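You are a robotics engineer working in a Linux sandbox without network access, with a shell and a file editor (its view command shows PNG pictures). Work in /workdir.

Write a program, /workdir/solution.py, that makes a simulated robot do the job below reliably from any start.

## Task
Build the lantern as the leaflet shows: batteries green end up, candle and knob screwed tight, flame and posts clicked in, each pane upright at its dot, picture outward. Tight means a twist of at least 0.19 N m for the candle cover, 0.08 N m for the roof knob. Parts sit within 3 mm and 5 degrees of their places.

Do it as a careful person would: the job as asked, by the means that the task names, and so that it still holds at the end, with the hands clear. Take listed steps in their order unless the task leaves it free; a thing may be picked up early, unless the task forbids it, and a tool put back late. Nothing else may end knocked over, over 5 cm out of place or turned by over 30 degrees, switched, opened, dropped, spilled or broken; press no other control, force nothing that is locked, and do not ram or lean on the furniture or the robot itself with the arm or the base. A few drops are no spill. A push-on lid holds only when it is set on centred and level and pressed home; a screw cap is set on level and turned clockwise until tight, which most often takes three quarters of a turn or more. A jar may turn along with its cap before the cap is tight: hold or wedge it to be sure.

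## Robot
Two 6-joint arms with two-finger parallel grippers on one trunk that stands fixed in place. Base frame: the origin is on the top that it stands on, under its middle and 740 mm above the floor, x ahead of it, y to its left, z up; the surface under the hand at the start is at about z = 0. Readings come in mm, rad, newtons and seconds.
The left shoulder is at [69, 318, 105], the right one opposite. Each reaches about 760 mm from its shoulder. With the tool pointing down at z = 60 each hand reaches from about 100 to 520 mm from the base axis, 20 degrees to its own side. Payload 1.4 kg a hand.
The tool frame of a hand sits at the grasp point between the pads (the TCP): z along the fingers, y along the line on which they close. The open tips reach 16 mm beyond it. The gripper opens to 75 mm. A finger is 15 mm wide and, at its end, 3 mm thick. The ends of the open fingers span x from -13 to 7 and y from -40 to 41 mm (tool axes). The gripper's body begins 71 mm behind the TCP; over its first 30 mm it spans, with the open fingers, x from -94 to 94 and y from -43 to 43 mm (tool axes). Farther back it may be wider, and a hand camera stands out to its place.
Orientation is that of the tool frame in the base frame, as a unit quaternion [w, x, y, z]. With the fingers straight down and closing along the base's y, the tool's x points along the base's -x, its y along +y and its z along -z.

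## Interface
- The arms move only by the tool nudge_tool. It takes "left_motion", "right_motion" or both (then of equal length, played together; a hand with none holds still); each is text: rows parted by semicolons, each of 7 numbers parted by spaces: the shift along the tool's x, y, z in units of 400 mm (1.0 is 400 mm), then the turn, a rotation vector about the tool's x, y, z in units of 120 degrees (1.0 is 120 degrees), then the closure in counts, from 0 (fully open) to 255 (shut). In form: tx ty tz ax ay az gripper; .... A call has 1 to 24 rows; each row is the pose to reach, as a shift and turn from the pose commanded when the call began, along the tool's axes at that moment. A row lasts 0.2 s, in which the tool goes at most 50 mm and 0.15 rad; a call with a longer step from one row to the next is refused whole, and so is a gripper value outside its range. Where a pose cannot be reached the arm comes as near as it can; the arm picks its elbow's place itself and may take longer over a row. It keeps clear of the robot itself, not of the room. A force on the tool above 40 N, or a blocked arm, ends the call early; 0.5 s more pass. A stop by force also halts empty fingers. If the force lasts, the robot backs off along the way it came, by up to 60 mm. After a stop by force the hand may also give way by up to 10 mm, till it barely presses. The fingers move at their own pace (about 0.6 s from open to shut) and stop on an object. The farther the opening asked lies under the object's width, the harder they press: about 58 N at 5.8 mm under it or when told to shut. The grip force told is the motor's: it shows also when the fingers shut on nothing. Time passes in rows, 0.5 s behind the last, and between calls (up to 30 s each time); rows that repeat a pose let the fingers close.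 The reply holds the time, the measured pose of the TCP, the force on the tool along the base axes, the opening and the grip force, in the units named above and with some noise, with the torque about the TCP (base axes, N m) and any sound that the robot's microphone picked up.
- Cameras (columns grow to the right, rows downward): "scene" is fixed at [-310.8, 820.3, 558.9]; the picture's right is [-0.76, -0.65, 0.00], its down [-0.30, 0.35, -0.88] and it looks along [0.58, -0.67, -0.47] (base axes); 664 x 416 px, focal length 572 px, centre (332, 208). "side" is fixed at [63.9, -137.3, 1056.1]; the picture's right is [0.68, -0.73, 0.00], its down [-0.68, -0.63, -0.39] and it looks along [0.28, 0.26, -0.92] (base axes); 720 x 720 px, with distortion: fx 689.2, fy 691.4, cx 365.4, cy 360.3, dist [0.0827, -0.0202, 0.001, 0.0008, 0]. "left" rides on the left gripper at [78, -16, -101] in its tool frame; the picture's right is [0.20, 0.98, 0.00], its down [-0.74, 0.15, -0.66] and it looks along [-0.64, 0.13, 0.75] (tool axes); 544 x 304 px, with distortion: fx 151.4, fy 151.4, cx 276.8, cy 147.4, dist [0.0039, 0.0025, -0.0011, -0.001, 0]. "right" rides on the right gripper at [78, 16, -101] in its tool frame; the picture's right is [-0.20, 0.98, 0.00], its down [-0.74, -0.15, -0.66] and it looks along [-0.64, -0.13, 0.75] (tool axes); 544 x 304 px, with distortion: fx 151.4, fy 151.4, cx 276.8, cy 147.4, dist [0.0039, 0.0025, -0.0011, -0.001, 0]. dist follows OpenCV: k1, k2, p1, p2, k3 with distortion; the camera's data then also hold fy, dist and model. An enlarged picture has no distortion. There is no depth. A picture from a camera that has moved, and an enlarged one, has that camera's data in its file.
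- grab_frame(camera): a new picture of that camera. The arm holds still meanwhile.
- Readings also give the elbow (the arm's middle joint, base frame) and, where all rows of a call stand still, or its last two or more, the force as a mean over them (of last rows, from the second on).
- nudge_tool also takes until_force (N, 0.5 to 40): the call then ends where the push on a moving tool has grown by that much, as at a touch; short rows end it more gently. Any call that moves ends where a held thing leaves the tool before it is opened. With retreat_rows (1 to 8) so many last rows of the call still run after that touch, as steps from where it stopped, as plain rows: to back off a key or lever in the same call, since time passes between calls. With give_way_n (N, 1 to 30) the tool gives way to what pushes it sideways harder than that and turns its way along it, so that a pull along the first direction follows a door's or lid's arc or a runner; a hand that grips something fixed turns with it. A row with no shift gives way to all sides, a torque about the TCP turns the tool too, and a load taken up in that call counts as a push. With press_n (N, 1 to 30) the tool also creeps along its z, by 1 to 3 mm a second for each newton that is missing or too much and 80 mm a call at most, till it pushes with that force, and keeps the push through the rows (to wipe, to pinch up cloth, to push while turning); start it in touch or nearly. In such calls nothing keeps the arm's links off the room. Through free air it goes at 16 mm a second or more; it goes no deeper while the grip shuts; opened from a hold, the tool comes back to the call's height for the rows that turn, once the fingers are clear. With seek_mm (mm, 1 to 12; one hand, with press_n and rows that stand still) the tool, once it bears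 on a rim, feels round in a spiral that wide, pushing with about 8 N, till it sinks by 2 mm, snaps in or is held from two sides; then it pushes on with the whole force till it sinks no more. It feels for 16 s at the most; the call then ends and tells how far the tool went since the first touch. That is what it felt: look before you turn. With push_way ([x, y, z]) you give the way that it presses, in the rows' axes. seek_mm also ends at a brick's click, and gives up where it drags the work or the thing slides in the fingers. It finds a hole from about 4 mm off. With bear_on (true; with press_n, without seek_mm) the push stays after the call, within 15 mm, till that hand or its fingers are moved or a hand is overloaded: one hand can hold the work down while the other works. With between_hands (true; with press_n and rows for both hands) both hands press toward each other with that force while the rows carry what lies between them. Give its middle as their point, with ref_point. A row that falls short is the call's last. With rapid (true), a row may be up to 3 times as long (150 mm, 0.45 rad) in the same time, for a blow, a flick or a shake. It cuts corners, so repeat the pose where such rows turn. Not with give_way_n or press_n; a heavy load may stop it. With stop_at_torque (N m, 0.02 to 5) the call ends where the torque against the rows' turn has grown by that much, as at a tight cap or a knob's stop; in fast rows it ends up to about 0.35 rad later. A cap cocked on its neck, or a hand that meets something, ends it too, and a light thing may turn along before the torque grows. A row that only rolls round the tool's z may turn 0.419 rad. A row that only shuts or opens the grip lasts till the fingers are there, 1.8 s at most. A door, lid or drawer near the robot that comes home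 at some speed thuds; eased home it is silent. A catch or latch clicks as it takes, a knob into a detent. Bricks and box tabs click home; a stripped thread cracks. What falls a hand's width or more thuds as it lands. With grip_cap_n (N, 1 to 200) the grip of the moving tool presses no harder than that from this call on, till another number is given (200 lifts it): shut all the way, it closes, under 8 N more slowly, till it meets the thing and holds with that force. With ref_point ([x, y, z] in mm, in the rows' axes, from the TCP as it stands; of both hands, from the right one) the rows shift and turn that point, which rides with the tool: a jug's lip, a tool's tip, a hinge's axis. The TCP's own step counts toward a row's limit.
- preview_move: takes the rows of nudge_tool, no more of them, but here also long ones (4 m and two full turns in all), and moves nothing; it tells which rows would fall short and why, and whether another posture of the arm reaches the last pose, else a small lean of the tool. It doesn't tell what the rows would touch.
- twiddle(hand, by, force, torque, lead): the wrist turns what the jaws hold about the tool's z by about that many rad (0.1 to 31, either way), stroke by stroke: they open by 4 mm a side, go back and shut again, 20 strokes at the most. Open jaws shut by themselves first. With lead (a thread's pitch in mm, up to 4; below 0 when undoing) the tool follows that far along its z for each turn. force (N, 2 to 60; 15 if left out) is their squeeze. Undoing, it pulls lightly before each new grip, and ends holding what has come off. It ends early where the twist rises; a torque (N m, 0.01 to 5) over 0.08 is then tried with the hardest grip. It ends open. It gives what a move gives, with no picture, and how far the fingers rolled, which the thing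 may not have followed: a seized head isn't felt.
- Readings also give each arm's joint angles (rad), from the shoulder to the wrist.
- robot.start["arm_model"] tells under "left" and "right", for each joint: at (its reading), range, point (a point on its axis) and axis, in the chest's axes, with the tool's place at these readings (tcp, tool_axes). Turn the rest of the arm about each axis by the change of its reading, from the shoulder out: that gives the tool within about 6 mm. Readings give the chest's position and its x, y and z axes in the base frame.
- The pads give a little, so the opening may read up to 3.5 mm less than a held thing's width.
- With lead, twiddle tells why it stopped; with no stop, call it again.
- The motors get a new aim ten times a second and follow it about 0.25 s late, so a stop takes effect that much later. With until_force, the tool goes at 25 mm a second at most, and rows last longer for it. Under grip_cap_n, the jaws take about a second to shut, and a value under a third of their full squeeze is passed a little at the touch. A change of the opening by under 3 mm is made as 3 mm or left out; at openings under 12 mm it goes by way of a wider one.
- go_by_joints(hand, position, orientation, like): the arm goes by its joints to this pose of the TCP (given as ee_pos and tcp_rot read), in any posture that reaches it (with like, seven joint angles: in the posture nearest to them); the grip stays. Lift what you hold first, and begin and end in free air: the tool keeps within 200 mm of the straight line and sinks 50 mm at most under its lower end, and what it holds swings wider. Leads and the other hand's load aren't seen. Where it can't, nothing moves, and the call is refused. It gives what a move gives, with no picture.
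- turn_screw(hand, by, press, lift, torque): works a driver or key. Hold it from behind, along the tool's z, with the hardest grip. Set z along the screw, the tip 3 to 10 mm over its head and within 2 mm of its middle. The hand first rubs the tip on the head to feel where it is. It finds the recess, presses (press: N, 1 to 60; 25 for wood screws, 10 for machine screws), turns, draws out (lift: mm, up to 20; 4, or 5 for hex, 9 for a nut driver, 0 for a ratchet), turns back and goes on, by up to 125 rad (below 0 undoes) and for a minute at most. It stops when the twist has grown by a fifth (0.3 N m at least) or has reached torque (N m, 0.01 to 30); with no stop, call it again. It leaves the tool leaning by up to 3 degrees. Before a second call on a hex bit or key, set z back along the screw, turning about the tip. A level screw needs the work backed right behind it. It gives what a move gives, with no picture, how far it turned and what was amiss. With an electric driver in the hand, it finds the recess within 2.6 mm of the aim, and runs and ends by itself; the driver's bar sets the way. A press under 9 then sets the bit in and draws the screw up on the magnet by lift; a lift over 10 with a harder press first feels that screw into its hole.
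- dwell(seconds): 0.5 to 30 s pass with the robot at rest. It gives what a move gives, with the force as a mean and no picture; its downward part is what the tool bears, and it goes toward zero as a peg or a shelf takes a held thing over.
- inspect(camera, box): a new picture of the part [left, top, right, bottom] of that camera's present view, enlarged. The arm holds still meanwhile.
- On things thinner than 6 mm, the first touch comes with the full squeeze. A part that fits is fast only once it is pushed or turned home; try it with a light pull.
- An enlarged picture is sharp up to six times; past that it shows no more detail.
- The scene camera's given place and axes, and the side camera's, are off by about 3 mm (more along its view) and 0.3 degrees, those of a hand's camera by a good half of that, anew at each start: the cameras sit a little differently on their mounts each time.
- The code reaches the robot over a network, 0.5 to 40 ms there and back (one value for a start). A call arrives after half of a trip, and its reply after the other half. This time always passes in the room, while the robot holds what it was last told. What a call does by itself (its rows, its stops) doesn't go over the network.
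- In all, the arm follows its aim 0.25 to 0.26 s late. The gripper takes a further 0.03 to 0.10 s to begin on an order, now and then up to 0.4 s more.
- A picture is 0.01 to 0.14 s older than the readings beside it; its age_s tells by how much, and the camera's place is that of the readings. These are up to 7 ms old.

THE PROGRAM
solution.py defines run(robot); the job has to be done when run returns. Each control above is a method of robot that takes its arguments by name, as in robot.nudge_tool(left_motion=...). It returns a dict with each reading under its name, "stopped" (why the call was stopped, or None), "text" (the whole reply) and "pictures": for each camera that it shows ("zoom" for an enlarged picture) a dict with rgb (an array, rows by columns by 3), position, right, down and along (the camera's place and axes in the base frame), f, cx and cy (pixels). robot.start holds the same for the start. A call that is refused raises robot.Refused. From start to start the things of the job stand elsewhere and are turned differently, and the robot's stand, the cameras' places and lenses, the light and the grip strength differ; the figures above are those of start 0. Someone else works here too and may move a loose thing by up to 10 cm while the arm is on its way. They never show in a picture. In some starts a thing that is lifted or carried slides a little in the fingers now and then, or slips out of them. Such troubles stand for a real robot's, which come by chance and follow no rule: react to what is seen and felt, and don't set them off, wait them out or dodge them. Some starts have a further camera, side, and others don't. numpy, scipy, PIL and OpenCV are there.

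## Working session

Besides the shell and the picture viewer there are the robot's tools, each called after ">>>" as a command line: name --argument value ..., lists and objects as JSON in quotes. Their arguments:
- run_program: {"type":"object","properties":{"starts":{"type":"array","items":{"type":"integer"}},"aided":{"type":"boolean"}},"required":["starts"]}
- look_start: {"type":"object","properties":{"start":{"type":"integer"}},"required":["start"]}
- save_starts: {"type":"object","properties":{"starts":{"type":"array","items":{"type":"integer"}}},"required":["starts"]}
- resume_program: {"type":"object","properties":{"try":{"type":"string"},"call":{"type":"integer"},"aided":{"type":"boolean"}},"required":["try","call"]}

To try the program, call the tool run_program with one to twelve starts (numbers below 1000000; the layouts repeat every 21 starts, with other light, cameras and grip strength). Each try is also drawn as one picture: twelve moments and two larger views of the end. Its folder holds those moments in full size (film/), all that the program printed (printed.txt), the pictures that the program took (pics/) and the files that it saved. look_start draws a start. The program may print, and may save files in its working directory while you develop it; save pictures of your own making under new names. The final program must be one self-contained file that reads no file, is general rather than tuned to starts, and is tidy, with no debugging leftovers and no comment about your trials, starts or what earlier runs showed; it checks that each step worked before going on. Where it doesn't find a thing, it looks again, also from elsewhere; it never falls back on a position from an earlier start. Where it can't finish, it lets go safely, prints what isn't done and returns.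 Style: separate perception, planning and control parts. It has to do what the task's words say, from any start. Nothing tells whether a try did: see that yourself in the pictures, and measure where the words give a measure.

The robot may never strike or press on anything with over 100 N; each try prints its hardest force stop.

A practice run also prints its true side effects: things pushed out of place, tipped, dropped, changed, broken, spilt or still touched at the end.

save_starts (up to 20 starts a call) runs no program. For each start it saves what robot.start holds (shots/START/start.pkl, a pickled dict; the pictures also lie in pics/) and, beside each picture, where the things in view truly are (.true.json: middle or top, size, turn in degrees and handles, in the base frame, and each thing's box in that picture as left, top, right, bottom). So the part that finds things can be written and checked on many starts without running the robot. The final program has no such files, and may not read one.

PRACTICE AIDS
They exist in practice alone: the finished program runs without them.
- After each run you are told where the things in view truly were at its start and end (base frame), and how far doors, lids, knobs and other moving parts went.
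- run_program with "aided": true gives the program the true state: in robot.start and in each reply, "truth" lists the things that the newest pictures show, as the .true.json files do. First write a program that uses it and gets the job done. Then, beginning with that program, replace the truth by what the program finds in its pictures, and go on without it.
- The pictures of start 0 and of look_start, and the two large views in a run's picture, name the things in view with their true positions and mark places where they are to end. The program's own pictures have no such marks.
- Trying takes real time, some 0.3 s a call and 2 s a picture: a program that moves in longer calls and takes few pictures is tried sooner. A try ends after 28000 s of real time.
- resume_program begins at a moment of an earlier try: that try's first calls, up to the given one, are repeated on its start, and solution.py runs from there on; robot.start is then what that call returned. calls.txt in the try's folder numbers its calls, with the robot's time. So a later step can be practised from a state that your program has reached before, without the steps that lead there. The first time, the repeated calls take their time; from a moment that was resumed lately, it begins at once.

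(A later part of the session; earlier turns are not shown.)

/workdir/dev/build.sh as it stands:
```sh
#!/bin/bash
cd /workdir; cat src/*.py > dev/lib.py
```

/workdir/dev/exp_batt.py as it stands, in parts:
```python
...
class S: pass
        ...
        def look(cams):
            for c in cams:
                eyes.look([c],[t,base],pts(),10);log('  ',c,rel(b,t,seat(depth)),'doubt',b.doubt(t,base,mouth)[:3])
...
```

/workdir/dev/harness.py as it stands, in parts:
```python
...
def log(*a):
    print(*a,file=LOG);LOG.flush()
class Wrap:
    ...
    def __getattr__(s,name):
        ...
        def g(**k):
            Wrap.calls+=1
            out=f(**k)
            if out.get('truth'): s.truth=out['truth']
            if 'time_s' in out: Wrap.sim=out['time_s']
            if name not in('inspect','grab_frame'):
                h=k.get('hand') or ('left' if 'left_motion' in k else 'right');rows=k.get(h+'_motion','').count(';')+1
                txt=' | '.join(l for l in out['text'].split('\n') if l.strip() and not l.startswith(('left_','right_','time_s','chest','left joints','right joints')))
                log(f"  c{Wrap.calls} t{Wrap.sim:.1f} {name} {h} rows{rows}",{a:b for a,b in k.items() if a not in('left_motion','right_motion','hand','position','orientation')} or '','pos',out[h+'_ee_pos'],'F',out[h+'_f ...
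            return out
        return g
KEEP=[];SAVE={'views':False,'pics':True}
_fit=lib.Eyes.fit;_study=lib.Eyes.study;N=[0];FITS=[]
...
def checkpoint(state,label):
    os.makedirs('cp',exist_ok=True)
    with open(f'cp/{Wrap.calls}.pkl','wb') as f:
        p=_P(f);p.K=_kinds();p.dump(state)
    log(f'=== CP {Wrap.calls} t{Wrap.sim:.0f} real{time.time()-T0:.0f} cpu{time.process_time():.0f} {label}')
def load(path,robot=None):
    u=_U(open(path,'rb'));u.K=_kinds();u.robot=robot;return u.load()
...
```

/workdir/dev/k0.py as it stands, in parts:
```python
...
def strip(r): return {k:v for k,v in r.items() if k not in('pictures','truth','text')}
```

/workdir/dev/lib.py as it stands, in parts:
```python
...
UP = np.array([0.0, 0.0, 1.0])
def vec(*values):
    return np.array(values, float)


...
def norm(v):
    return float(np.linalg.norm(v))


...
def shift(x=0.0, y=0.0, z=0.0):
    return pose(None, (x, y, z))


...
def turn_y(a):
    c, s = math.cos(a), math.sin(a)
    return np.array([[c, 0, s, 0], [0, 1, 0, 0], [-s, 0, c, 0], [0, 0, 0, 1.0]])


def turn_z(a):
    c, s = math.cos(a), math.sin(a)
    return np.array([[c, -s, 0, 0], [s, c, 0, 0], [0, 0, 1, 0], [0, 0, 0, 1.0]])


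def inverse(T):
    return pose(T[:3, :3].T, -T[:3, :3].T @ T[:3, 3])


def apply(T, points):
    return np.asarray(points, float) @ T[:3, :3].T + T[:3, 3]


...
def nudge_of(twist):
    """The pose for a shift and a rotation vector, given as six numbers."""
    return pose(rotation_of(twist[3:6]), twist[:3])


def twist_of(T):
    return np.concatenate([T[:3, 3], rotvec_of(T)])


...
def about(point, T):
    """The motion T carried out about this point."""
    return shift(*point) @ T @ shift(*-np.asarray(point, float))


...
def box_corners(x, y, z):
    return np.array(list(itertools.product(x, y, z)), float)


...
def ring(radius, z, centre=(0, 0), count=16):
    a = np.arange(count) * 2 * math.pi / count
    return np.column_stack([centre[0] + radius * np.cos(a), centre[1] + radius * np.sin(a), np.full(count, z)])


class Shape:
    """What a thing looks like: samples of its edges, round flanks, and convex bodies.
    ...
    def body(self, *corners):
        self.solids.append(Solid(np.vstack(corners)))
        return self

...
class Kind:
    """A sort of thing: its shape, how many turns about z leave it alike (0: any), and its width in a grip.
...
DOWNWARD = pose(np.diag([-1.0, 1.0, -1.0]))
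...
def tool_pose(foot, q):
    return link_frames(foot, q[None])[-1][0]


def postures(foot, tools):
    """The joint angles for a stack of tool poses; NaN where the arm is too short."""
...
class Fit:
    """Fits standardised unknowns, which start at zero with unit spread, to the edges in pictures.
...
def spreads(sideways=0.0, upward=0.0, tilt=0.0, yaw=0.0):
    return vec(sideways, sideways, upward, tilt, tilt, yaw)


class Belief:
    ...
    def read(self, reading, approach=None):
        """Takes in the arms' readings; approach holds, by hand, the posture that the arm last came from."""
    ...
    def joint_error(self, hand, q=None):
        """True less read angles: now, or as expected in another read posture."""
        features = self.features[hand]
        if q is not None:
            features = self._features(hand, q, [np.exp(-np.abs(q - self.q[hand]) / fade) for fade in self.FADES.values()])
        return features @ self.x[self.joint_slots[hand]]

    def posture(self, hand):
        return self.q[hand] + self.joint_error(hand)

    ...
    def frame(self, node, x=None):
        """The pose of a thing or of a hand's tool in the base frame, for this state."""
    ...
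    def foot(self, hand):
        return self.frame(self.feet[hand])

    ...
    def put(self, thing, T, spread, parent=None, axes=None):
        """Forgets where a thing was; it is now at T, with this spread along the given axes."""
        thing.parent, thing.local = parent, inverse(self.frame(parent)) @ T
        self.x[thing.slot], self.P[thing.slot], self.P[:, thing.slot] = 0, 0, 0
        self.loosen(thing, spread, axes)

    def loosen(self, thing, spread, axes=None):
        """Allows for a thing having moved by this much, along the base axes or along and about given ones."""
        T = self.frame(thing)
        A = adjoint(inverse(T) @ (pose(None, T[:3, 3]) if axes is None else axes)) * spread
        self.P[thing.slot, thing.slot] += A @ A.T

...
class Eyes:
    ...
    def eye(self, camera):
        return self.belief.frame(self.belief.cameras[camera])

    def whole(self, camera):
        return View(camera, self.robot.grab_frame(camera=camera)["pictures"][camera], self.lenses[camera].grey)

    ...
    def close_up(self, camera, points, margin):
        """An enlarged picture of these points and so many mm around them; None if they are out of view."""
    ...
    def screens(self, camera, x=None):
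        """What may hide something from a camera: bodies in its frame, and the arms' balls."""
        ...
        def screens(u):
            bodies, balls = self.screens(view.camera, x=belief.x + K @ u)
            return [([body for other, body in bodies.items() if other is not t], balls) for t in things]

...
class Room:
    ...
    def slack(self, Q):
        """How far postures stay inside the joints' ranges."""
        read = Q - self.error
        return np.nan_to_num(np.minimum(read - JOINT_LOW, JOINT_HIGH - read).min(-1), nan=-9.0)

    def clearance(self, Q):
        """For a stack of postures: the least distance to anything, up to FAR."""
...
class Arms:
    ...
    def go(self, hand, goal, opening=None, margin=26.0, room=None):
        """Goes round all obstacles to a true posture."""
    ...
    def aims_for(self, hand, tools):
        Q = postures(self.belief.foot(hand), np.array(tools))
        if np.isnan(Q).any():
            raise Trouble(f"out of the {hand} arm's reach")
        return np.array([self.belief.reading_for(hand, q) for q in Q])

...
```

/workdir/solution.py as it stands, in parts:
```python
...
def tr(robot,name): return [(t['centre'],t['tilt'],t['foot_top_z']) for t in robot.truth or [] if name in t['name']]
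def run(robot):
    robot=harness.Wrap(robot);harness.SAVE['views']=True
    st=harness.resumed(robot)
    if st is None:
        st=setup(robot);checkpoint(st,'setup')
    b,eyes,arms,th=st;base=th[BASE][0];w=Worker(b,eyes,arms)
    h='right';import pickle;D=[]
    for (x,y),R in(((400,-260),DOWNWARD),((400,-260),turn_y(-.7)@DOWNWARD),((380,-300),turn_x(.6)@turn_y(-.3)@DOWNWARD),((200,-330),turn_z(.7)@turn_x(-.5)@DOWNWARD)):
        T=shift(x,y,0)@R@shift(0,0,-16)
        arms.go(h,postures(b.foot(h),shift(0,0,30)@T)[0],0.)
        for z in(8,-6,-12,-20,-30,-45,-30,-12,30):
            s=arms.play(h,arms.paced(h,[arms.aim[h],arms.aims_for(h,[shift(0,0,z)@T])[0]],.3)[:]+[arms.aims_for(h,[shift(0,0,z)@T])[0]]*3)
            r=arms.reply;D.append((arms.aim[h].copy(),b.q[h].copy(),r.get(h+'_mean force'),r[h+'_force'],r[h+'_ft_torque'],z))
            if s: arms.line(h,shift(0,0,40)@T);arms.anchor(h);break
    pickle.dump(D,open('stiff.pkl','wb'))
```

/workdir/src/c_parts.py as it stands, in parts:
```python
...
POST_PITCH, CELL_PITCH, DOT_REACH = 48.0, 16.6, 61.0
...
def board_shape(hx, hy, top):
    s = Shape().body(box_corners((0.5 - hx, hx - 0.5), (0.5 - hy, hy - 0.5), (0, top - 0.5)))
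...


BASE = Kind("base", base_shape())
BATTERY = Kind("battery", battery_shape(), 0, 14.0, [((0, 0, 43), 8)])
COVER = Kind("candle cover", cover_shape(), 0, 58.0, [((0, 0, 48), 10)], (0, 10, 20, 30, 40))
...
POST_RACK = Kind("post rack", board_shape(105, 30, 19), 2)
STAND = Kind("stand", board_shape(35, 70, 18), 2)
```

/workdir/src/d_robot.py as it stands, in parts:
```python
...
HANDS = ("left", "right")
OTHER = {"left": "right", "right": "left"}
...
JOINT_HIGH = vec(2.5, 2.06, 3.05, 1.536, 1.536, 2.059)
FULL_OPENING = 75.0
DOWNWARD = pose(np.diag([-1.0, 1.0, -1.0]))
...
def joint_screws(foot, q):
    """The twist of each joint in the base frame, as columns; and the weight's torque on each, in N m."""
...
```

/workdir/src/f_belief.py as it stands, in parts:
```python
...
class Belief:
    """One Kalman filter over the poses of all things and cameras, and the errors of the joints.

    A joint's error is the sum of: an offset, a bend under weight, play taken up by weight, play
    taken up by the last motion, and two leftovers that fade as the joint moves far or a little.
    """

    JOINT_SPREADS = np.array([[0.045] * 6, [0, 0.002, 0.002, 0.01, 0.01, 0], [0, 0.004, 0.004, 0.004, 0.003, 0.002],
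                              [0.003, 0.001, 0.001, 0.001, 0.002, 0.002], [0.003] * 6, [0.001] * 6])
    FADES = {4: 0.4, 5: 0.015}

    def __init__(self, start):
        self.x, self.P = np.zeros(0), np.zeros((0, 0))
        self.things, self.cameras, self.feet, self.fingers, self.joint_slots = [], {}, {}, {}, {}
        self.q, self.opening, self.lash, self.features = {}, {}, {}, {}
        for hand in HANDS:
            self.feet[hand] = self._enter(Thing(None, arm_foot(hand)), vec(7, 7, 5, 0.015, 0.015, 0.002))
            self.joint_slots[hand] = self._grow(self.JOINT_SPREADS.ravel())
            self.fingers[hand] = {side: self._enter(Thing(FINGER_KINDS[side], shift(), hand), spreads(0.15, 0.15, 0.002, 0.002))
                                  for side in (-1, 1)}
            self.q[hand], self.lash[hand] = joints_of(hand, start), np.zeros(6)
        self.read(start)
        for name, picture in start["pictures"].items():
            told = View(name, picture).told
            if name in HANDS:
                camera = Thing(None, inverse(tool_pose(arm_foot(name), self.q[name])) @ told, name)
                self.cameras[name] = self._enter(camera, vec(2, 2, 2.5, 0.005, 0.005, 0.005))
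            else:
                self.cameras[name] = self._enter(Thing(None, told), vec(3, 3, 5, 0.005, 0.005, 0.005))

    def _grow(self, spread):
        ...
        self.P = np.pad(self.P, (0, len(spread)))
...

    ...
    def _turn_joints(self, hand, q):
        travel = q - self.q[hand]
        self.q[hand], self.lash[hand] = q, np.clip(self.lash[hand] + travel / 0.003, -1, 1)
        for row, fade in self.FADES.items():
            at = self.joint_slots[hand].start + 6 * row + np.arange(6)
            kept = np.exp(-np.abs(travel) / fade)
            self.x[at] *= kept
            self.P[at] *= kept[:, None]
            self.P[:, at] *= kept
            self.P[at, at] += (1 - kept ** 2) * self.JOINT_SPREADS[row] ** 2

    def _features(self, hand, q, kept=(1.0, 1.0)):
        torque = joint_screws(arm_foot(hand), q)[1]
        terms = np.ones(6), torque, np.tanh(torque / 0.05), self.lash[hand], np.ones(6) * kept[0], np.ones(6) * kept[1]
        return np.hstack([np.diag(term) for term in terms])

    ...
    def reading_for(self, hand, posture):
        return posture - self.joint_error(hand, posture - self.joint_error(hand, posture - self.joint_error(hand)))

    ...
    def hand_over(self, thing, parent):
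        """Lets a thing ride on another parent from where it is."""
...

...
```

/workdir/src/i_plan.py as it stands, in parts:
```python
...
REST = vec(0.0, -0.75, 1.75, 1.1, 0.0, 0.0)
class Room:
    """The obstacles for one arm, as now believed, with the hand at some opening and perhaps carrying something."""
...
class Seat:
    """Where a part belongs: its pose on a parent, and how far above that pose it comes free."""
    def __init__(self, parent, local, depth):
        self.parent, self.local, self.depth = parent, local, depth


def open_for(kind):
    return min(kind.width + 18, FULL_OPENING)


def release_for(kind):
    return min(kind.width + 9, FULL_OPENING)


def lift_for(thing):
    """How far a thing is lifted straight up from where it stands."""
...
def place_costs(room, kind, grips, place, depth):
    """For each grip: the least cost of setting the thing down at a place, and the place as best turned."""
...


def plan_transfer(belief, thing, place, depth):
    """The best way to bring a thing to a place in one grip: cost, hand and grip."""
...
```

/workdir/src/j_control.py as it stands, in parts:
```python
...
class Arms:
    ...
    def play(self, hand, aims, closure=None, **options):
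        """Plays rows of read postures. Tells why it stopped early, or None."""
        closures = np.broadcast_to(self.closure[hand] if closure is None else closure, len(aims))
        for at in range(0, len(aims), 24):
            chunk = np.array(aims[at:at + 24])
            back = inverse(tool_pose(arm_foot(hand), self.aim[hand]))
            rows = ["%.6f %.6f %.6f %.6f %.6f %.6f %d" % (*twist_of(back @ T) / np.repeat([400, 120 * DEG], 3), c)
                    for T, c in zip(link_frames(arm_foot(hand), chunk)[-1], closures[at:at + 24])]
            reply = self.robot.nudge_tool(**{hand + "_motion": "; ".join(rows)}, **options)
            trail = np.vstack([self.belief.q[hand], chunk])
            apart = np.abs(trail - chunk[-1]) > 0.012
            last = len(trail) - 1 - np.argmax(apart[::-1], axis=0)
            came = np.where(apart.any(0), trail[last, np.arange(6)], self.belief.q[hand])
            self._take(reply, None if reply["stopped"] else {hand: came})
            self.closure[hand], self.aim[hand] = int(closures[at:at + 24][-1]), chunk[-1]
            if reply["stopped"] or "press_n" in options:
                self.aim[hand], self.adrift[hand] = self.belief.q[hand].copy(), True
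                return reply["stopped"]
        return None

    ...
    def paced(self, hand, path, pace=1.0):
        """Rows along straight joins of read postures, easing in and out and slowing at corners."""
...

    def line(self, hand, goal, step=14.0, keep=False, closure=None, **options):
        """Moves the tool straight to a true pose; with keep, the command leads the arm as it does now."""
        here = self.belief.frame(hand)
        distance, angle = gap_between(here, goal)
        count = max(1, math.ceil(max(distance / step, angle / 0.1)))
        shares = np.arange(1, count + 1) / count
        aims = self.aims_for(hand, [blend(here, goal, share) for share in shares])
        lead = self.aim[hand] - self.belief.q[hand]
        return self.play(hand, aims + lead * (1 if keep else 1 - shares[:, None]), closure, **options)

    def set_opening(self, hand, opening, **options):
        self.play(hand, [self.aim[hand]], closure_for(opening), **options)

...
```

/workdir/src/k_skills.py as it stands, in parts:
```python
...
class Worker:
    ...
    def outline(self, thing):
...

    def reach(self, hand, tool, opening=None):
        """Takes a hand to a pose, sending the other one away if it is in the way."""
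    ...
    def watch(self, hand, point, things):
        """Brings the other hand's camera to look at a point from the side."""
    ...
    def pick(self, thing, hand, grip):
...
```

```bash
cd /workdir && python3 - <<'E'
p='src/j_control.py';s=open(p).read()
s=s.replace('''            if reply["stopped"] or "press_n" in options:
                self.aim[hand], self.adrift[hand] = self.belief.q[hand].copy(), True
                return reply["stopped"]
''','''            stopped = reply["stopped"] or ("out of reach" if "out of reach" in reply["text"] else None)
            if stopped:
                self.aim[hand], self.adrift[hand] = self.belief.q[hand].copy(), True
                return stopped
''')
s=s.replace('''    def line(self, hand, goal, step=14.0, keep=False, closure=None, **options):
        """Moves the tool straight to a true pose; with keep, the command leads the arm as it does now."""''','''    def line(self, hand, goal, step=14.0, keep=0.0, closure=None, **options):
        """Moves the tool straight to a true pose; the command keeps that share of its present lead over the arm."""''')
s=s.replace("aims + lead * (1 if keep else 1 - shares[:, None])","aims + lead * (1 - (1 - keep) * shares[:, None])")
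s=s.replace('''    def set_opening(''','''    def bend(self, hand, posture, point, force):
        """How far the command has to lead the soft joints for this force at a point."""
        screws = joint_screws(self.belief.foot(hand), posture)[0]
        return screws.T @ np.concatenate([force, np.cross(point, force)]) / 1000 / JOINT_STIFFNESS

    def press(self, hand, point, newtons):
        """Pushes down at a point without moving, then eases off."""
        rest = self.belief.q[hand].copy()
        lead = self.bend(hand, self.belief.posture(hand), point, -newtons * UP)
        shares = np.linspace(0, 1, int(max(np.abs(lead).max() / 0.05, newtons / 4)) + 2)[1:]
        return self.play(hand, [rest + share * lead for share in shares] + [rest + lead])

    def relax(self, hand):
        """Takes the command back to where the arm is."""
        self.play(hand, self.paced(hand, [self.aim[hand], self.belief.q[hand].copy()], 0.6))

    def set_opening(''')
open(p,'w').write(s)
p='src/d_robot.py';s=open(p).read()
s=s.replace("FULL_OPENING = 75.0","JOINT_STIFFNESS = vec(80, 80, 80, 10, 10, 10)\nFULL_OPENING = 75.0")
open(p,'w').write(s)
p='src/c_parts.py';s=open(p).read()
s=s.replace("[((0, 0, 43), 8)])","[((0, 0, 44), 8)])")
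s=s.replace('STAND = Kind("stand", board_shape(35, 70, 18), 2)','STAND = Kind("stand", stand_shape(), 2)')
s=s.replace('''BASE = Kind("base"''','''def stand_shape():
    s = Shape().body(box_corners((-35, 35), (-76, 76), (0, 4)))
    for side in (-1, 1):
        s.body(box_corners((-35, 35), (side * 36, side * 66), (0, 17.5)))
    return s


BASE = Kind("base"''')
open(p,'w').write(s)
E
cat >> src/k_skills.py <<'E'

    def study_joint(self, cameras, thing, seat):
        """Looks at a held part together with what it goes into."""
        mouth = self.belief.frame(seat.parent) @ seat.local @ shift(0, 0, seat.depth)
        points = np.vstack([self.outline(thing), apply(mouth, ring(max(thing.kind.radius, 30), 0))])
        return self.eyes.look(cameras, [thing] + seat.around(self.belief), points, 10)

    def offset(self, thing, seat):
        """How far a part is from its seat: sideways at its worst corner, and in height."""
        kind = thing.kind
        T = inverse(self.belief.frame(seat.parent) @ seat.local) @ self.belief.frame(thing)
        feet = kind.corners[::2] if kind.folds else vec(0, 0, kind.low[2])[None]
        moves = apply(T, feet) - feet
        return float(np.linalg.norm(moves[:, :2], axis=1).max()), float(moves[:, 2].mean())

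    def tool_for(self, thing, seat, height):
        return self.belief.frame(seat.parent) @ seat.local @ shift(0, 0, height) @ inverse(thing.local)

    def touched(self, thing, seat):
        """Allows for a part and the lantern having shifted in a contact."""
        self.belief.loosen(seat.root(), spreads(0.7, 0, 0, 0.01))
        if thing.parent in HANDS:
            self.belief.loosen(thing, vec(0.4, 0.2, 0.4, 0.01, 0.02, 0.005), self.belief.frame(thing.parent) @ shift(0, 0, 6))

    def approach(self, thing, seat):
        """Brings a held part over its seat, with the other hand watching. Gives the seat as best turned."""
        belief, hand, kind = self.belief, thing.parent, thing.kind
        room = Room(belief, hand, release_for(kind), ignore=[thing], other=REST)
        place = belief.frame(seat.parent) @ seat.local
        cost, places = place_costs(room, kind, [inverse(thing.local)], place, seat.depth)
        seat = Seat(seat.parent, inverse(belief.frame(seat.parent)) @ places[0], seat.depth)
        self.reach(hand, self.tool_for(thing, seat, seat.depth + 16))
        self.study_joint([hand], thing, seat)
        self.watch(hand, apply(place, (0, 0, seat.depth + kind.low[2])), [thing, seat.parent])
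        self.study_joint([OTHER[hand], "scene"], thing, seat)
        return seat

    def enter(self, thing, seat):
        """Feels a held part into the mouth of its seat, lifting and aiming anew when it lands on the rim."""
        arms, hand = self.arms, thing.parent
        for attempt in range(10):
            arms.line(hand, self.tool_for(thing, seat, seat.depth + 6))
            if attempt % 2 == 0:
                self.study_joint([hand, OTHER[hand]], thing, seat)
            for _ in range(4):
                arms.line(hand, self.tool_for(thing, seat, seat.depth + 2.5), keep=0.75)
                trace("aim", self.offset(thing, seat))
                if self.offset(thing, seat)[0] < 0.7:
                    break
            arms.line(hand, self.tool_for(thing, seat, seat.depth - 7), step=3, keep=0.75)
            trace("down", self.offset(thing, seat))
            self.touched(thing, seat)
            if self.offset(thing, seat)[1] < seat.depth - 3.2:
                return True
        return False
E
python3 - <<'E'
p='/workdir/src/i_plan.py';s=open(p).read()
s=s.replace('''        self.parent, self.local, self.depth = parent, local, depth
''','''        self.parent, self.local, self.depth = parent, local, depth

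    def root(self):
        thing = self.parent
        while thing.parent is not None:
            thing = thing.parent
        return thing

    def around(self, belief):
        """The things to look at for finding the seat."""
        return list({self.parent: 0, self.root(): 0})
''')
open(p,'w').write(s)
p='/workdir/dev/harness.py';s=open(p).read()
s=s.replace("KEEP=[];","lib.trace=lambda *a:log('    ',*[np.array(x) if isinstance(x,tuple) else x for x in a])\nKEEP=[];")
s=s.replace("txt=' | '.join(l for l in out['text'].split('\\n') if l.strip() and not l.startswith(('left_','right_',","txt=' | '.join(l for l in out['text'].split('\\n') if l.strip() and not l.startswith(('stops so far','left_','right_',")
open(p,'w').write(s)
s=open('/workdir/solution.py').read()
i=s.index("    h='right';import pickle")
s=s[:i]+'''    def grab(t,seat):
        c,h,g=plan_transfer(b,t,b.frame(seat.parent)@seat.local,seat.depth);log('plan',c,h,np.degrees(math.acos(-g[2,2])))
        w.pick(t,h,g);log('inhand',twist_of(t.local@g));return h,w.approach(t,seat)
    def leave(t,seat,h):
        arms.relax(h);arms.set_opening(h,release_for(t.kind));b.put(t,b.frame(seat.parent)@seat.local,spreads(.3,1,.02,0),seat.parent)
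        arms.line(h,shift(0,0,35)@b.frame(h));w.study_joint([h,OTHER[h]],t,seat);log('left at',w.offset(t,seat))
    for t,x in zip(th[BATTERY],(0,-1,1)):
        if t.parent: continue
        h,seat=grab(t,Seat(base,shift(x*CELL_PITCH,0,24),14))
        assert w.enter(t,seat)
        arms.line(h,w.tool_for(t,seat,-3),step=4);log('home',w.offset(t,seat))
        leave(t,seat,h);checkpoint(st,'battery')
    t=th[COVER][0]
    h,seat=grab(t,Seat(base,shift(0,0,24),51));w.enter(t,seat)
    seat.depth=14;arms.line(h,w.tool_for(t,seat,20),step=8);w.enter(t,seat)
    arms.line(h,w.tool_for(t,seat,-2),step=3);w.study_joint([h,OTHER[h],'side'],t,seat);log('on',w.offset(t,seat),tr(robot,'cover'),tr(robot,'base'))
    th['h']=h;th['seat']=seat;checkpoint(st,'cover on')
'''
open('/workdir/solution.py','w').write(s)
E
dev/build.sh
```

```text
(no output)
```

>>> resume_program --try "011_start0" --call 45 --aided true

```text
start 0: the program ran to its end; ended at 176 s after 134 calls; force stops 0; side effects: lantern candle is still touched; picture: runs/015_start0/film.png
truly, at the start (base frame, mm): lantern base middle [221.0, 150.0, 19.0], turned -102.0 degrees; battery middle [282.0, -222.0, 25.0], turned -90.0 degrees; battery middle [339.0, 188.0, 25.0], turned -105.0 degrees; battery middle [167.0, 41.0, 25.0], turned -52.0 degrees; giraffe pane middle [173.0, 376.0, 60.0], turned -118.0 degrees; fish pane middle [304.0, 443.0, 60.0], turned -118.0 degrees; flower pane middle [234.0, 480.0, 60.0], turned -118.0 degrees; butterfly pane middle [248.0, 337.0, 60.0], turned -118.0 degrees; top frame middle [469.0, -102.0, 22.0], turned -74.0 degrees; lantern roof middle [475.0, 148.0, 35.0], turned -83.0 degrees; candle cover middle [103.0, -57.0, 31.0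], turned -174.0 degrees; flame tip middle [330.0, -76.0, 6.0], turned 18.0 degrees; lantern post middle [463.0, 445.0, 71.0], turned -114.0 degrees; lantern post middle [443.0, 397.0, 71.0], turned -114.0 degrees; lantern post middle [422.0, 350.0, 71.0], turned -114.0 degrees; lantern post middle [401.0, 302.0, 71.0], turned -114.0 degrees
truly, at the end (base frame, mm): lantern base middle [221.0, 153.0, 19.0], turned -102.0 degrees; battery middle [222.0, 153.0, 49.0], turned -27.0 degrees; battery middle [225.0, 169.0, 49.0], turned 2.0 degrees; battery middle [218.0, 137.0, 49.0], turned -88.0 degrees; giraffe pane middle [173.0, 376.0, 60.0], turned -118.0 degrees; fish pane middle [304.0, 443.0, 60.0], turned -118.0 degrees; flower pane middle [234.0, 480.0, 60.0], turned -118.0 degrees; butterfly pane middle [248.0, 337.0, 60.0], turned -118.0 degrees; top frame middle [469.0, -102.0, 22.0], turned -74.0 degrees; lantern roof middle [475.0, 148.0, 35.0], turned -83.0 degrees; candle cover middle [221.0, 153.0, 60.0], turned -132.0 degrees; flame tip middle [330.0, -76.0, 6.0], turned 18.0 degrees; lantern post middle [463.0, 445.0, 71.0], turned -114.0 degrees; lantern post middle [443.0, 397.0, 71.0], turned -114.0 degrees; lantern post middle [422.0, 350.0, 71.0], turned -114.0 degrees; lantern post middle [401.0, 302.0, 71.0], turned -114.0 degrees
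```

```bash
cd /workdir && dev/lg 200 | awk '/CP/{n++} n>=3 || !/^ [cv][0-9]/ || /STOP|sound|heard/'
```

```text
RESUMED 011_start0 45
plan 0.056407256392837314 right 42.0
inhand [ 0.04 -0.04 1.45 0. -0.01 -0. ]
 aim [ 4.23 16.01]
 aim [ 0.87 14.73]
 aim [ 0.42 16.22]
 down [ 4.12 13.5 ]
 aim [ 2.17 15.99]
 aim [ 0.9 15.93]
 aim [ 0.7 15.93]
 aim [ 0.7 15.93]
 down [ 1. 11.38]
 aim [ 0.82 18.17]
 aim [ 0.37 17.39]
 down [ 3.76 13.09]
 aim [ 1.52 16.49]
 aim [ 1.98 16.79]
 aim [ 1.93 15.67]
 aim [ 0.32 17.05]
 down [ 5.5 14.31]
 aim [ 0.93 18.8 ]
 aim [ 0.57 17.47]
 down [0.35 8.53]
home (0.4450703487643924, 0.15617388586130276)
left at (0.051926741633309695, -0.35127988995177806)
=== CP 96 t94 real43 cpu2 battery
plan 0.705795754981721 left 0.0
inhand [-0.21 0. 0.29 -0.01 -0.01 -0. ]
 aim [ 0.59 17.06]
 down [1.01 6.69]
home (0.15919079930656346, -0.1381591195736928)
left at (0.11017169859943661, -0.4066225708131663)
=== CP 123 t124 real68 cpu3 battery
plan 0.30471862847330466 left 0.0
inhand [-0.21 0.02 0.51 0. -0. 0. ]
 aim [ 0.47 16.18]
 down [0.81 7.38]
home (0.3455107744477411, -0.287189622949836)
left at (0.23310013345629543, -0.2931169987375936)
=== CP 148 t150 real92 cpu3 battery
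plan 0.11530098079361818 left 9.99999999999983
 c149 t154.3 right rows17 pos [262.8, -299.0, 329.6] F [0.2, 0.6, 1.3] M [-0.04, -0.03, -0.01] w 22.9 0.0 
 c150 t156.2 left rows7 pos [94.8, -52.8, 101.5] F [0.6, 2.5, -1.3] M [0.01, -0.02, -0.05] w 74.8 0.0 
 v0151_037 left f386 candle cover:0.95 n [95] chi 2.6
 c152 t157.4 left rows3 pos [92.1, -54.6, 75.2] F [-0.2, 0.2, 1.0] M [0.04, 0.01, 0.03] w 74.8 0.2 
 v0153_038 left f346 candle cover:0.97 n [95] chi 0.3
 c154 t158.4 left rows2 pos [92.1, -55.6, 59.4] F [-0.9, -1.6, 0.0] M [0.06, 0.0, 0.01] w 74.8 0.1 
 v0155_039 left f323 candle cover:0.96 n [95] chi 0.6
 c156 t159.9 left rows1 pos [92.3, -55.7, 58.8] F [0.2, 0.4, 1.6] M [-0.07, -0.07, 0.01] w 57.0 57.8 
 c157 t161.3 left rows4 pos [93.5, -54.1, 100.9] F [0.0, -3.3, -1.7] M [-0.07, -0.01, 0.0] w 57.0 58.3 
 v0158_040 left f322 candle cover:0.88 n [78] chi 0.3
inhand [ 0.81 0.03 1.4 -0. 0.01 -0. ]
 c159 t163.7 left rows9 pos [213.4, 151.2, 142.7] F [0.9, -3.0, 1.9] M [0.01, 0.02, 0.04] w 57.0 57.4 
 v0160_041 left f349 candle cover:0.90 base:0.99 n [78, 99] chi 1.1
 c161 t166.9 right rows12 pos [222.2, -25.6, 138.3] F [0.4, 0.3, 1.6] M [-0.02, -0.03, 0.0] w 22.9 0.1 
 v0162_042 right f515 candle cover:0.98 base:0.92 n [54, 170] chi 0.9
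 v0163_043 scene f3419 candle cover:1.00 base:1.00 n [20, 22] chi 2.0
 c164 t167.8 left rows1 pos [212.9, 151.0, 132.7] F [1.7, -0.4, -0.4] M [0.08, 0.04, -0.03] w 57.0 58.0 
 v0165_044 left f350 candle cover:0.91 base:0.98 n [78, 101] chi 5.9
 v0166_045 right f534 candle cover:0.98 base:0.93 n [52, 161] chi 1.4
 c167 t168.7 left rows1 pos [215.5, 152.0, 131.1] F [0.1, -0.6, 0.9] M [-0.01, -0.02, 0.01] w 57.0 57.8 
 aim [ 0.84 54.33]
 c168 t169.4 left rows1 pos [214.7, 151.7, 130.1] F [0.8, -0.4, 0.6] M [0.02, 0.01, -0.02] w 57.0 58.2 
 aim [ 0.3 52.78]
 c169 t170.6 left rows3 pos [215.2, 151.2, 122.6] F [0.2, 0.2, -0.3] M [0.02, -0.01, 0.0] w 57.0 58.2 
 down [ 0.65 45.44]
 c170 t171.9 left rows4 pos [214.4, 150.8, 98.2] F [0.5, -0.4, 1.5] M [-0.03, 0.02, 0.0] w 57.0 58.0 
 c171 t172.7 left rows1 pos [214.3, 151.0, 97.7] F [0.1, -0.2, -0.2] M [0.01, 0.01, 0.02] w 57.0 57.3 
 v0172_046 left f350 candle cover:0.90 base:1.00 n [78, 89] chi 0.5
 v0173_047 right f612 candle cover:1.00 base:0.88 n [45, 122] chi 0.7
 c174 t173.7 left rows1 pos [213.6, 150.6, 93.6] F [-0.7, 2.0, -1.2] M [0.04, 0.01, 0.02] w 57.0 57.8 
 aim [ 0.43 16.03]
 c175 t175.0 left rows4 pos [214.3, 150.7, 84.5] F [1.1, 0.5, 2.0] M [0.05, 0.03, 0.02] w 57.0 57.7 
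 down [0.66 7.88]
 c176 t176.3 left rows4 pos [214.1, 151.4, 81.6] F [1.6, -1.9, 8.3] M [0.04, 0.13, 0.1] w 57.0 57.8 
 v0177_048 left f350 candle cover:0.88 base:0.99 n [78, 74] chi 1.1
 v0178_049 right f640 candle cover:0.97 base:0.92 n [40, 90] chi 3.2
 v0179_050 side f4147 candle cover:1.00 base:0.92 n [9, 86] chi 1.0
on (0.11385329858253772, 4.774258652955152) [([221.0, 153.0, 60.0], 0, [29.0, 91.0])] [([221.0, 153.0, 19.0], 0, [0.0, 38.0])]
=== CP 179 t176 real125 cpu4 cover on
```

```bash
cd /workdir && dev/lg 130 | sed -n '12,75p' | sed 's/M \[.*//'
```

```text
inhand [ 0.04 -0.04 1.45 0. -0.01 -0. ]
 c55 t63.9 right rows12 pos [215.0, 147.3, 109.8] F [-2.4, -6.5, -2.6] 
 v0056_005 right f407 battery:1.00 base:0.93 n [41, 168] chi 1.1
 c57 t68.5 left rows18 pos [59.7, 131.1, 203.9] F [2.4, 1.0, -0.4] 
 v0058_006 left f682 battery:0.85 base:0.93 n [34, 151] chi 10.2
 v0059_007 scene f3396 battery:0.97 base:1.00 n [37, 33] chi 1.7
 c60 t69.4 right rows1 pos [216.1, 149.4, 102.1] F [-0.1, 0.5, 1.7] 
 v0061_008 right f432 battery:0.95 base:0.94 n [41, 156] chi 2.2
 v0062_009 left f711 battery:0.97 base:0.91 n [32, 152] chi 1.4
 c63 t70.3 right rows1 pos [217.3, 150.0, 96.2] F [-0.5, -0.7, 0.7] 
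 aim [ 4.23 16.01]
 c64 t71.1 right rows1 pos [221.1, 147.9, 95.2] F [-0.9, -1.7, -1.4] 
 aim [ 0.87 14.73]
 c65 t71.8 right rows1 pos [221.7, 148.8, 96.8] F [-0.7, -1.7, -0.8] 
 aim [ 0.42 16.22]
 c66 t73.2 right rows4 pos [222.6, 151.9, 94.1] F [0.3, -0.6, 1.6] 
 down [ 4.12 13.5 ]
 c67 t73.9 right rows1 pos [219.8, 148.4, 94.9] F [0.0, 0.0, -0.8] 
 c68 t74.6 right rows1 pos [219.2, 147.7, 96.0] F [0.8, -1.5, -2.3] 
 aim [ 2.17 15.99]
 c69 t75.4 right rows1 pos [218.9, 149.2, 96.7] F [-0.9, -3.4, -1.1] 
 aim [ 0.9 15.93]
 c70 t76.1 right rows1 pos [217.6, 149.6, 96.9] F [0.6, 0.9, -0.3] 
 aim [ 0.7 15.93]
 c71 t76.8 right rows1 pos [217.7, 149.6, 96.9] F [-0.1, 0.3, -0.3] 
 aim [ 0.7 15.93]
 c72 t78.0 right rows3 pos [218.2, 150.2, 92.1] F [-0.5, 0.9, 0.3] 
 down [ 1. 11.38]
 c73 t78.7 right rows1 pos [217.9, 148.2, 97.1] F [-0.4, -0.7, -1.8] 
 v0074_010 right f466 battery:0.95 base:0.90 n [41, 154] chi 0.8
 v0075_011 left f750 battery:1.00 base:0.93 n [31, 148] chi 3.4
 c76 t79.6 right rows1 pos [218.0, 149.4, 97.7] F [-0.6, -1.2, -0.2] 
 aim [ 0.82 18.17]
 c77 t80.4 right rows1 pos [217.8, 149.9, 97.0] F [-2.6, -5.5, -0.9] 
 aim [ 0.37 17.39]
 c78 t81.7 right rows4 pos [218.2, 153.2, 92.9] F [-2.0, -4.1, 0.2] 
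 down [ 3.76 13.09]
 c79 t82.5 right rows1 pos [217.2, 150.0, 95.0] F [0.2, 1.4, -0.9] 
 c80 t83.2 right rows1 pos [218.1, 149.7, 95.9] F [-0.2, -0.4, -1.3] 
 aim [ 1.52 16.49]
 c81 t83.9 right rows1 pos [218.7, 149.4, 96.5] F [0.6, 2.6, -0.2] 
 aim [ 1.98 16.79]
 c82 t84.7 right rows1 pos [219.4, 149.1, 96.3] F [0.3, 0.0, 0.0] 
 aim [ 1.93 15.67]
 c83 t85.4 right rows1 pos [220.8, 148.8, 97.0] F [-1.1, 0.0, 0.8] 
 aim [ 0.32 17.05]
 c84 t86.8 right rows4 pos [223.2, 152.6, 93.8] F [0.4, 1.0, 1.7] 
 down [ 5.5 14.31]
 c85 t87.5 right rows1 pos [220.4, 147.4, 94.8] F [0.5, 0.4, -0.4] 
 v0086_012 right f466 battery:0.98 base:0.90 n [41, 161] chi 6.3
 v0087_013 left f750 battery:0.97 base:0.92 n [31, 145] chi 5.0
 c88 t88.4 right rows1 pos [217.8, 152.2, 99.7] F [-1.3, -6.4, -0.2] 
 aim [ 0.93 18.8 ]
 c89 t89.2 right rows1 pos [218.7, 152.9, 98.8] F [-0.6, 0.3, -0.3] 
 aim [ 0.57 17.47]
 c90 t90.5 right rows4 pos [218.3, 152.1, 88.5] F [0.4, 0.7, 1.0] 
 down [0.35 8.53]
 c91 t91.6 right rows3 pos [218.4, 152.8, 80.2] F [0.5, -0.4, 0.3] 
home (0.4450703487643924, 0.15617388586130276)
 c92 t92.4 right rows1 pos [217.9, 152.9, 80.4] F [0.3, 1.1, 1.2] 
 c93 t93.1 right rows1 pos [218.3, 152.8, 80.4] F [0.1, -0.1, -0.2] 
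 c94 t94.2 right rows3 pos [217.6, 151.2, 110.9] F [-0.4, 0.0, -0.5] 
 v0095_014 right f536 battery:0.86 base:0.90 n [44, 153] chi 0.5
 v0096_015 left f860 battery:0.91 base:0.91 n [44, 138] chi 0.8
```

```bash
cd /workdir && cp solution.py dev/exp_cover.py && python3 - <<'E'
s=open('/workdir/solution.py').read()
i=s.index("    def grab(")
s=s[:i]+'''    h='right';import pickle;D=[];B=b.frame(base)
    a=math.atan2(B[1,3]+300,B[0,3]-60)
    T=shift(B[0,3],B[1,3],95)@turn_z(a)@turn_y(-.5)@DOWNWARD
    T2=shift(B[0,3],B[1,3],95)@turn_z(a+math.pi)@turn_y(.5)@turn_z(math.pi)@DOWNWARD
    q=postures(b.foot(h),T)[0];log(q);arms.go(h,q,75.)
    eyes.look([h],[base],w.outline(base));q0=arms.aim[h].copy()
    for j in range(6):
        for d in [-20]+list(range(-16,21,4))+list(range(16,-21,-4))+[0]:
            arms.play(h,[q0+np.eye(6)[j]*d*1e-3]);v=eyes.close_up(h,w.outline(base),5)
            C=eyes.eye(h);sg=vec(2,2,2,.01,.01,.01);Bb=b.frame(base)
            f=Fit([(v,BASE.shape)],lambda x:[inverse(C@nudge_of(x*sg))@Bb],lambda x:[(lambda bo,ba:([y for k,y in bo.items() if k is not base],ba))(*eyes.screens(h))],6)
            D.append((j,d,b.q[h].copy(),C@nudge_of(f.x*sg),f.cov*np.outer(sg,sg),f.support[0]))
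    pickle.dump((D,b.foot(h),inverse(b.frame(h))@eyes.eye(h),b.joint_error(h),b.x[b.joint_slots[h]]),open('lash.pkl','wb'))
'''
open('/workdir/solution.py','w').write(s)
E
```

```text
(no output)
```

>>> resume_program --try "011_start0" --call 45

```text
start 0: the program ran to its end; ended at 164 s after 266 calls; force stops 0; side effects: none; picture: runs/016_start0/film.png
truly, at the start (base frame, mm): lantern base middle [221.0, 150.0, 19.0], turned -102.0 degrees; battery middle [282.0, -222.0, 25.0], turned -90.0 degrees; battery middle [339.0, 188.0, 25.0], turned -105.0 degrees; battery middle [167.0, 41.0, 25.0], turned -52.0 degrees; giraffe pane middle [173.0, 376.0, 60.0], turned -118.0 degrees; fish pane middle [304.0, 443.0, 60.0], turned -118.0 degrees; flower pane middle [234.0, 480.0, 60.0], turned -118.0 degrees; butterfly pane middle [248.0, 337.0, 60.0], turned -118.0 degrees; top frame middle [469.0, -102.0, 22.0], turned -74.0 degrees; lantern roof middle [475.0, 148.0, 35.0], turned -83.0 degrees; candle cover middle [103.0, -57.0, 31.0], turned -174.0 degrees; flame tip middle [330.0, -76.0, 6.0], turned 18.0 degrees; lantern post middle [463.0, 445.0, 71.0], turned -114.0 degrees; lantern post middle [443.0, 397.0, 71.0], turned -114.0 degrees; lantern post middle [422.0, 350.0, 71.0], turned -114.0 degrees; lantern post middle [401.0, 302.0, 71.0], turned -114.0 degrees
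truly, at the end (base frame, mm): lantern base middle [221.0, 150.0, 19.0], turned -102.0 degrees; battery middle [282.0, -222.0, 25.0], turned -90.0 degrees; battery middle [339.0, 188.0, 25.0], turned -105.0 degrees; battery middle [167.0, 41.0, 25.0], turned -52.0 degrees; giraffe pane middle [173.0, 376.0, 60.0], turned -118.0 degrees; fish pane middle [304.0, 443.0, 60.0], turned -118.0 degrees; flower pane middle [234.0, 480.0, 60.0], turned -118.0 degrees; butterfly pane middle [248.0, 337.0, 60.0], turned -118.0 degrees; top frame middle [469.0, -102.0, 22.0], turned -74.0 degrees; lantern roof middle [475.0, 148.0, 35.0], turned -83.0 degrees; candle cover middle [103.0, -57.0, 31.0], turned -174.0 degrees; flame tip middle [330.0, -76.0, 6.0], turned 18.0 degrees; lantern post middle [463.0, 445.0, 71.0], turned -114.0 degrees; lantern post middle [443.0, 397.0, 71.0], turned -114.0 degrees; lantern post middle [422.0, 350.0, 71.0], turned -114.0 degrees; lantern post middle [401.0, 302.0, 71.0], turned -114.0 degrees
```

```bash
cd /workdir/dev && python3 - <<'E'
import pickle,glob
from lib import *
np.set_printoptions(precision=1,suppress=True,linewidth=200)
D,foot,mount,err,x=pickle.load(open(sorted(glob.glob('/workdir/runs/*/lash.pkl'))[-1],'rb'));print(x.reshape(6,6)*1e3)
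E=[]
for j,d,q,C,cov,s in D:
    f=lambda e:twist_of(inverse(C)@tool_pose(foot,q+err+e)@mount)
    r=f(0);J=np.column_stack([(f(np.eye(6)[k]*1e-4)-r)/1e-4 for k in range(6)]);W=np.linalg.inv(cov)
    H=J.T@W@J+np.eye(6)/.01**2;e=-np.linalg.solve(H,J.T@W@r);E.append(e)
print('sd',np.sqrt(np.diag(np.linalg.inv(H)))*1e3)
E=np.array(E)*1e3
for j in range(6):
    I=[k for k,x in enumerate(D) if x[0]==j];print('joint',j+1)
    print(' read',np.array([D[k][2][j]-D[I[-1]][2][j] for k in I])*1e3);print(' err ',E[I,j]);print(' others sd',E[I].std(0))
E
```

```text
[[ 7.   3.7  4.5 10.2 17.2 35.2]
 [ 0.   0.1 -0.6 -3.5 -6.1  0. ]
 [ 0.  -0.  -0.  -0.1 -1.  -0.1]
 [-1.8 -0.3 -0.1  0.  -1.6  0.6]
 [ 0.5  0.4  0.1  0.2  0.   0.2]
 [ 0.   0.   0.   0.   0.   0. ]]
sd [1.4 2.3 4.2 3.9 3.2 1.9]
joint 1
 read [-14. -14. -11.  -6.  -4.   1.   7.   8.  12.  15.  21.  17.  15.  12.   8.   5.   0.  -6.  -6. -11. -14.   0.]
 err  [ 3.1  2.1 -0.8 -0.5 -0.7 -0.9 -2.2 -0.3 -2.1 -0.8 -2.8  1.   2.4  3.3  3.5  2.7  1.6  2.9  2.9  3.5  0.4 -1.6]
 others sd [2.1 0.6 0.7 0.6 0.6 0.6]
joint 2
 read [-4. -4. -4. -4.  0.  0.  5.  5. 14. 17. 19. 19. 19. 19. 19. 15. 12. 10.  3. -2. -6.  0.]
 err  [ 2.   1.9  0.8  0.8  0.3  0.4  2.4  2.1  0.5  1.1  1.1  1.   2.2  2.1  2.1  1.6  2.   2.8  2.2  3.1  1.7 -0.1]
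 others sd [1.2 0.8 0.6 0.6 0.7 0.7]
joint 3
 read [-26. -26. -17. -12. -12.  -2.  -2.  -7.   9.   9.  21.   2.   5.  -3. -14. -23. -19. -19. -30. -28. -30.   0.]
 err  [-0.8 -0.8 -1.6 -1.  -1.6 -1.2 -1.  -0.8 -1.4 -1.4 -1.5 -0.9 -1.3 -2.  -1.2 -1.1 -0.9 -0.8 -0.9 -0.7 -1.  -1.1]
 others sd [0.9 0.9 0.3 0.5 0.7 0.7]
joint 4
 read [-16. -14. -14. -12.  -4.  -5.  17.  14.  16.  21.  19.  21.  24.  14.  14.   5.  10.   9.  -2.  -2. -18.   0.]
 err  [2.4 0.7 2.3 1.  1.3 2.1 1.1 1.9 0.4 1.1 2.  1.2 0.9 1.1 1.2 0.1 2.  1.4 1.7 1.4 2.6 0.7]
 others sd [1.2 0.8 0.4 0.6 0.7 0.7]
joint 5
 read [ -9.  -9.  -7.  -9.   2.   2.   7.   7.  16.  23.  23.  23.  21.  21.  12.  12.   5.   0.   2.  -3. -12.   0.]
 err  [5.3 4.9 3.2 4.9 3.7 3.6 3.1 3.3 4.  2.5 2.2 2.1 3.8 3.7 3.1 3.2 4.8 4.9 3.  4.5 3.8 3.4]
 others sd [1.  0.4 0.7 0.4 0.9 0.6]
joint 6
 read [-10. -10. -10.  -5.  -5.   2.   2.   9.   9.  16.  16.  16.  16.  14.   9.   9.   0.   0.  -7.  -7. -14.   0.]
 err  [-2.  -2.1 -2.  -2.  -1.7 -2.6 -2.5 -2.1 -2.1 -2.5 -2.5 -2.5 -2.5 -0.7 -1.9 -1.8 -0.9 -0.9 -1.6 -1.5 -1.8 -1.6]
 others sd [1.1 0.4 0.5 0.5 0.5 0.5]
```

```bash
cd /workdir && python3 - <<'E'
p='src/f_belief.py';s=open(p).read()
s=s.replace('''                              [0.003, 0.001, 0.001, 0.001, 0.002, 0.002], [0.003] * 6, [0.001] * 6])
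    FADES = {4: 0.4, 5: 0.015}''','''                              [0.001] + [0.0007] * 5, [0.0035] * 6, [0.0013] + [0.0008] * 5])
    PLAY = vec(0.0023, 0.0005, 0.0005, 0.0005, 0.0006, 0.0005)
    FADES = {4: 0.4, 5: 0.005}''')
s=s.replace('''            self.joint_slots[hand] = self._grow(self.JOINT_SPREADS.ravel())
''','''            self.joint_slots[hand] = self._grow(self.JOINT_SPREADS.ravel())
            self.x[self.joint_slots[hand]][18:24] = -self.PLAY
''')
s=s.replace('''        self.q[hand], self.lash[hand] = q, np.clip(self.lash[hand] + travel / 0.003, -1, 1)
        for row, fade in self.FADES.items():
            at = self.joint_slots[hand].start + 6 * row + np.arange(6)
            kept = np.exp(-np.abs(travel) / fade)
''','''        self.q[hand], self.lash[hand] = q, self._lash(hand, q)
        for row, fade in self.FADES.items():
            at = self.joint_slots[hand].start + 6 * row + np.arange(6)
            kept = np.exp(-(np.abs(travel) + min(np.abs(travel).max(), 0.004)) / fade)
''')
s=s.replace('''    def _features(self, hand, q, kept=(1.0, 1.0)):''','''    def _lash(self, hand, q):
        """To which side each joint's play is taken up after a move to this read posture, from -1 to 1."""
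        play = np.maximum(-self.x[self.joint_slots[hand]][18:24], 0.001)
        return np.clip(self.lash[hand] + (q - self.q[hand]) / play, -1, 1)

    def _features(self, hand, q, kept=(1.0, 1.0)):''')
s=s.replace("np.tanh(torque / 0.05), self.lash[hand], np.ones","np.tanh(torque / 0.05), self._lash(hand, q), np.ones")
s=s.replace('''        return posture - self.joint_error(hand, posture - self.joint_error(hand, posture - self.joint_error(hand)))''','''        """The reading at which the arm will truly have this posture."""
        q = posture - self.joint_error(hand)
        for _ in range(4):
            q = posture - self.joint_error(hand, q)
        return q''')
open(p,'w').write(s)
E
dev/build.sh; python3 - <<'E'
s=open('/workdir/dev/exp_cover.py').read()
i=s.index("    for t,x in zip(th[BATTERY],(0,-1,1)):")
s=s[:i]+'''    t=th[COVER][0];h=th['h'];seat=th['seat'];total=0
    for stroke in range(3):
        for k in range(12):
            C=b.frame(base)[:3,3];T=b.frame(h)
            tools=[about(C,turn_z(-a))@T for a in np.linspace(0,.4,5)[1:]]
            Q=postures(b.foot(h),np.array(tools));room=Room(b,h,ignore=[t,base]+th[BATTERY])
            if room.slack(Q).min()<.05 or room.clearance(Q).min()<3: log('limit',room.slack(Q),room.clearance(Q));break
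            aims=arms.aims_for(h,tools);aims=aims+np.array([arms.bend(h,q,C,-4*UP) for q in Q])
            s=arms.play(h,list(aims)+[aims[-1]],stop_at_torque=.45)
            eyes.whole('side');log('z',w.offset(t,seat),'lag',(arms.aim[h]-b.q[h])*1e3,[(x['name'][:6],x['centre'],x['yaw']) for x in robot.truth if x['name'] in('lantern base','candle cover')])
            if s or [x for x in robot.truth if x['name']=='lantern base'][0]['yaw']<-115: return
        arms.relax(h);arms.set_opening(h,72);b.hand_over(t,base)
        C=b.frame(base)[:3,3];T=b.frame(h)
        tools=np.array([about(C,turn_z(a))@T for a in np.arange(.13,3.6,.13)]);Q=postures(b.foot(h),tools);room=Room(b,h)
        ok=(room.slack(Q)>.1)&(room.clearance(np.nan_to_num(Q))>3);n=np.argmin(np.r_[ok,False]);log('back',n*.13)
        arms.play(h,arms.aims_for(h,tools[:n]));w.touched(t,seat);w.study_joint([h],t,seat);arms.set_opening(h,0);b.hand_over(t,h)
'''
open('/workdir/solution.py','w').write(s)
E
echo "015_start0 179" > dev/resume.txt
```

```text
(no output)
```

>>> resume_program --try "015_start0" --call 179 --aided true

```text
start 0: the program ran to its end; ended at 239 s after 63 calls; force stops 0; side effects: lantern candle is still touched; picture: runs/017_start0/film.png
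truly, at the start (base frame, mm): lantern base middle [221.0, 150.0, 19.0], turned -102.0 degrees; battery middle [282.0, -222.0, 25.0], turned -90.0 degrees; battery middle [339.0, 188.0, 25.0], turned -105.0 degrees; battery middle [167.0, 41.0, 25.0], turned -52.0 degrees; giraffe pane middle [173.0, 376.0, 60.0], turned -118.0 degrees; fish pane middle [304.0, 443.0, 60.0], turned -118.0 degrees; flower pane middle [234.0, 480.0, 60.0], turned -118.0 degrees; butterfly pane middle [248.0, 337.0, 60.0], turned -118.0 degrees; top frame middle [469.0, -102.0, 22.0], turned -74.0 degrees; lantern roof middle [475.0, 148.0, 35.0], turned -83.0 degrees; candle cover middle [103.0, -57.0, 31.0], turned -174.0 degrees; flame tip middle [330.0, -76.0, 6.0], turned 18.0 degrees; lantern post middle [463.0, 445.0, 71.0], turned -114.0 degrees; lantern post middle [443.0, 397.0, 71.0], turned -114.0 degrees; lantern post middle [422.0, 350.0, 71.0], turned -114.0 degrees; lantern post middle [401.0, 302.0, 71.0], turned -114.0 degrees
truly, at the end (base frame, mm): lantern base middle [227.0, 152.0, 19.0], turned -109.0 degrees; giraffe pane middle [173.0, 376.0, 60.0], turned -118.0 degrees; fish pane middle [304.0, 443.0, 60.0], turned -118.0 degrees; flower pane middle [234.0, 480.0, 60.0], turned -118.0 degrees; butterfly pane middle [248.0, 337.0, 60.0], turned -118.0 degrees; top frame middle [469.0, -102.0, 22.0], turned -74.0 degrees; lantern roof middle [475.0, 148.0, 35.0], turned -83.0 degrees; candle cover middle [227.0, 152.0, 56.0], turned 77.0 degrees; flame tip middle [330.0, -76.0, 6.0], turned 18.0 degrees; lantern post middle [463.0, 445.0, 71.0], turned -114.0 degrees; lantern post middle [443.0, 397.0, 71.0], turned -114.0 degrees; lantern post middle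 [422.0, 350.0, 71.0], turned -114.0 degrees; lantern post middle [401.0, 302.0, 71.0], turned -114.0 degrees; roof knob middle [318.0, -141.0, 12.0], turned 70.0 degrees; cell block middle [262.0, -85.0, 9.0], turned -90.0 degrees; pane rack middle [239.0, 410.0, 9.0], turned -118.0 degrees
```

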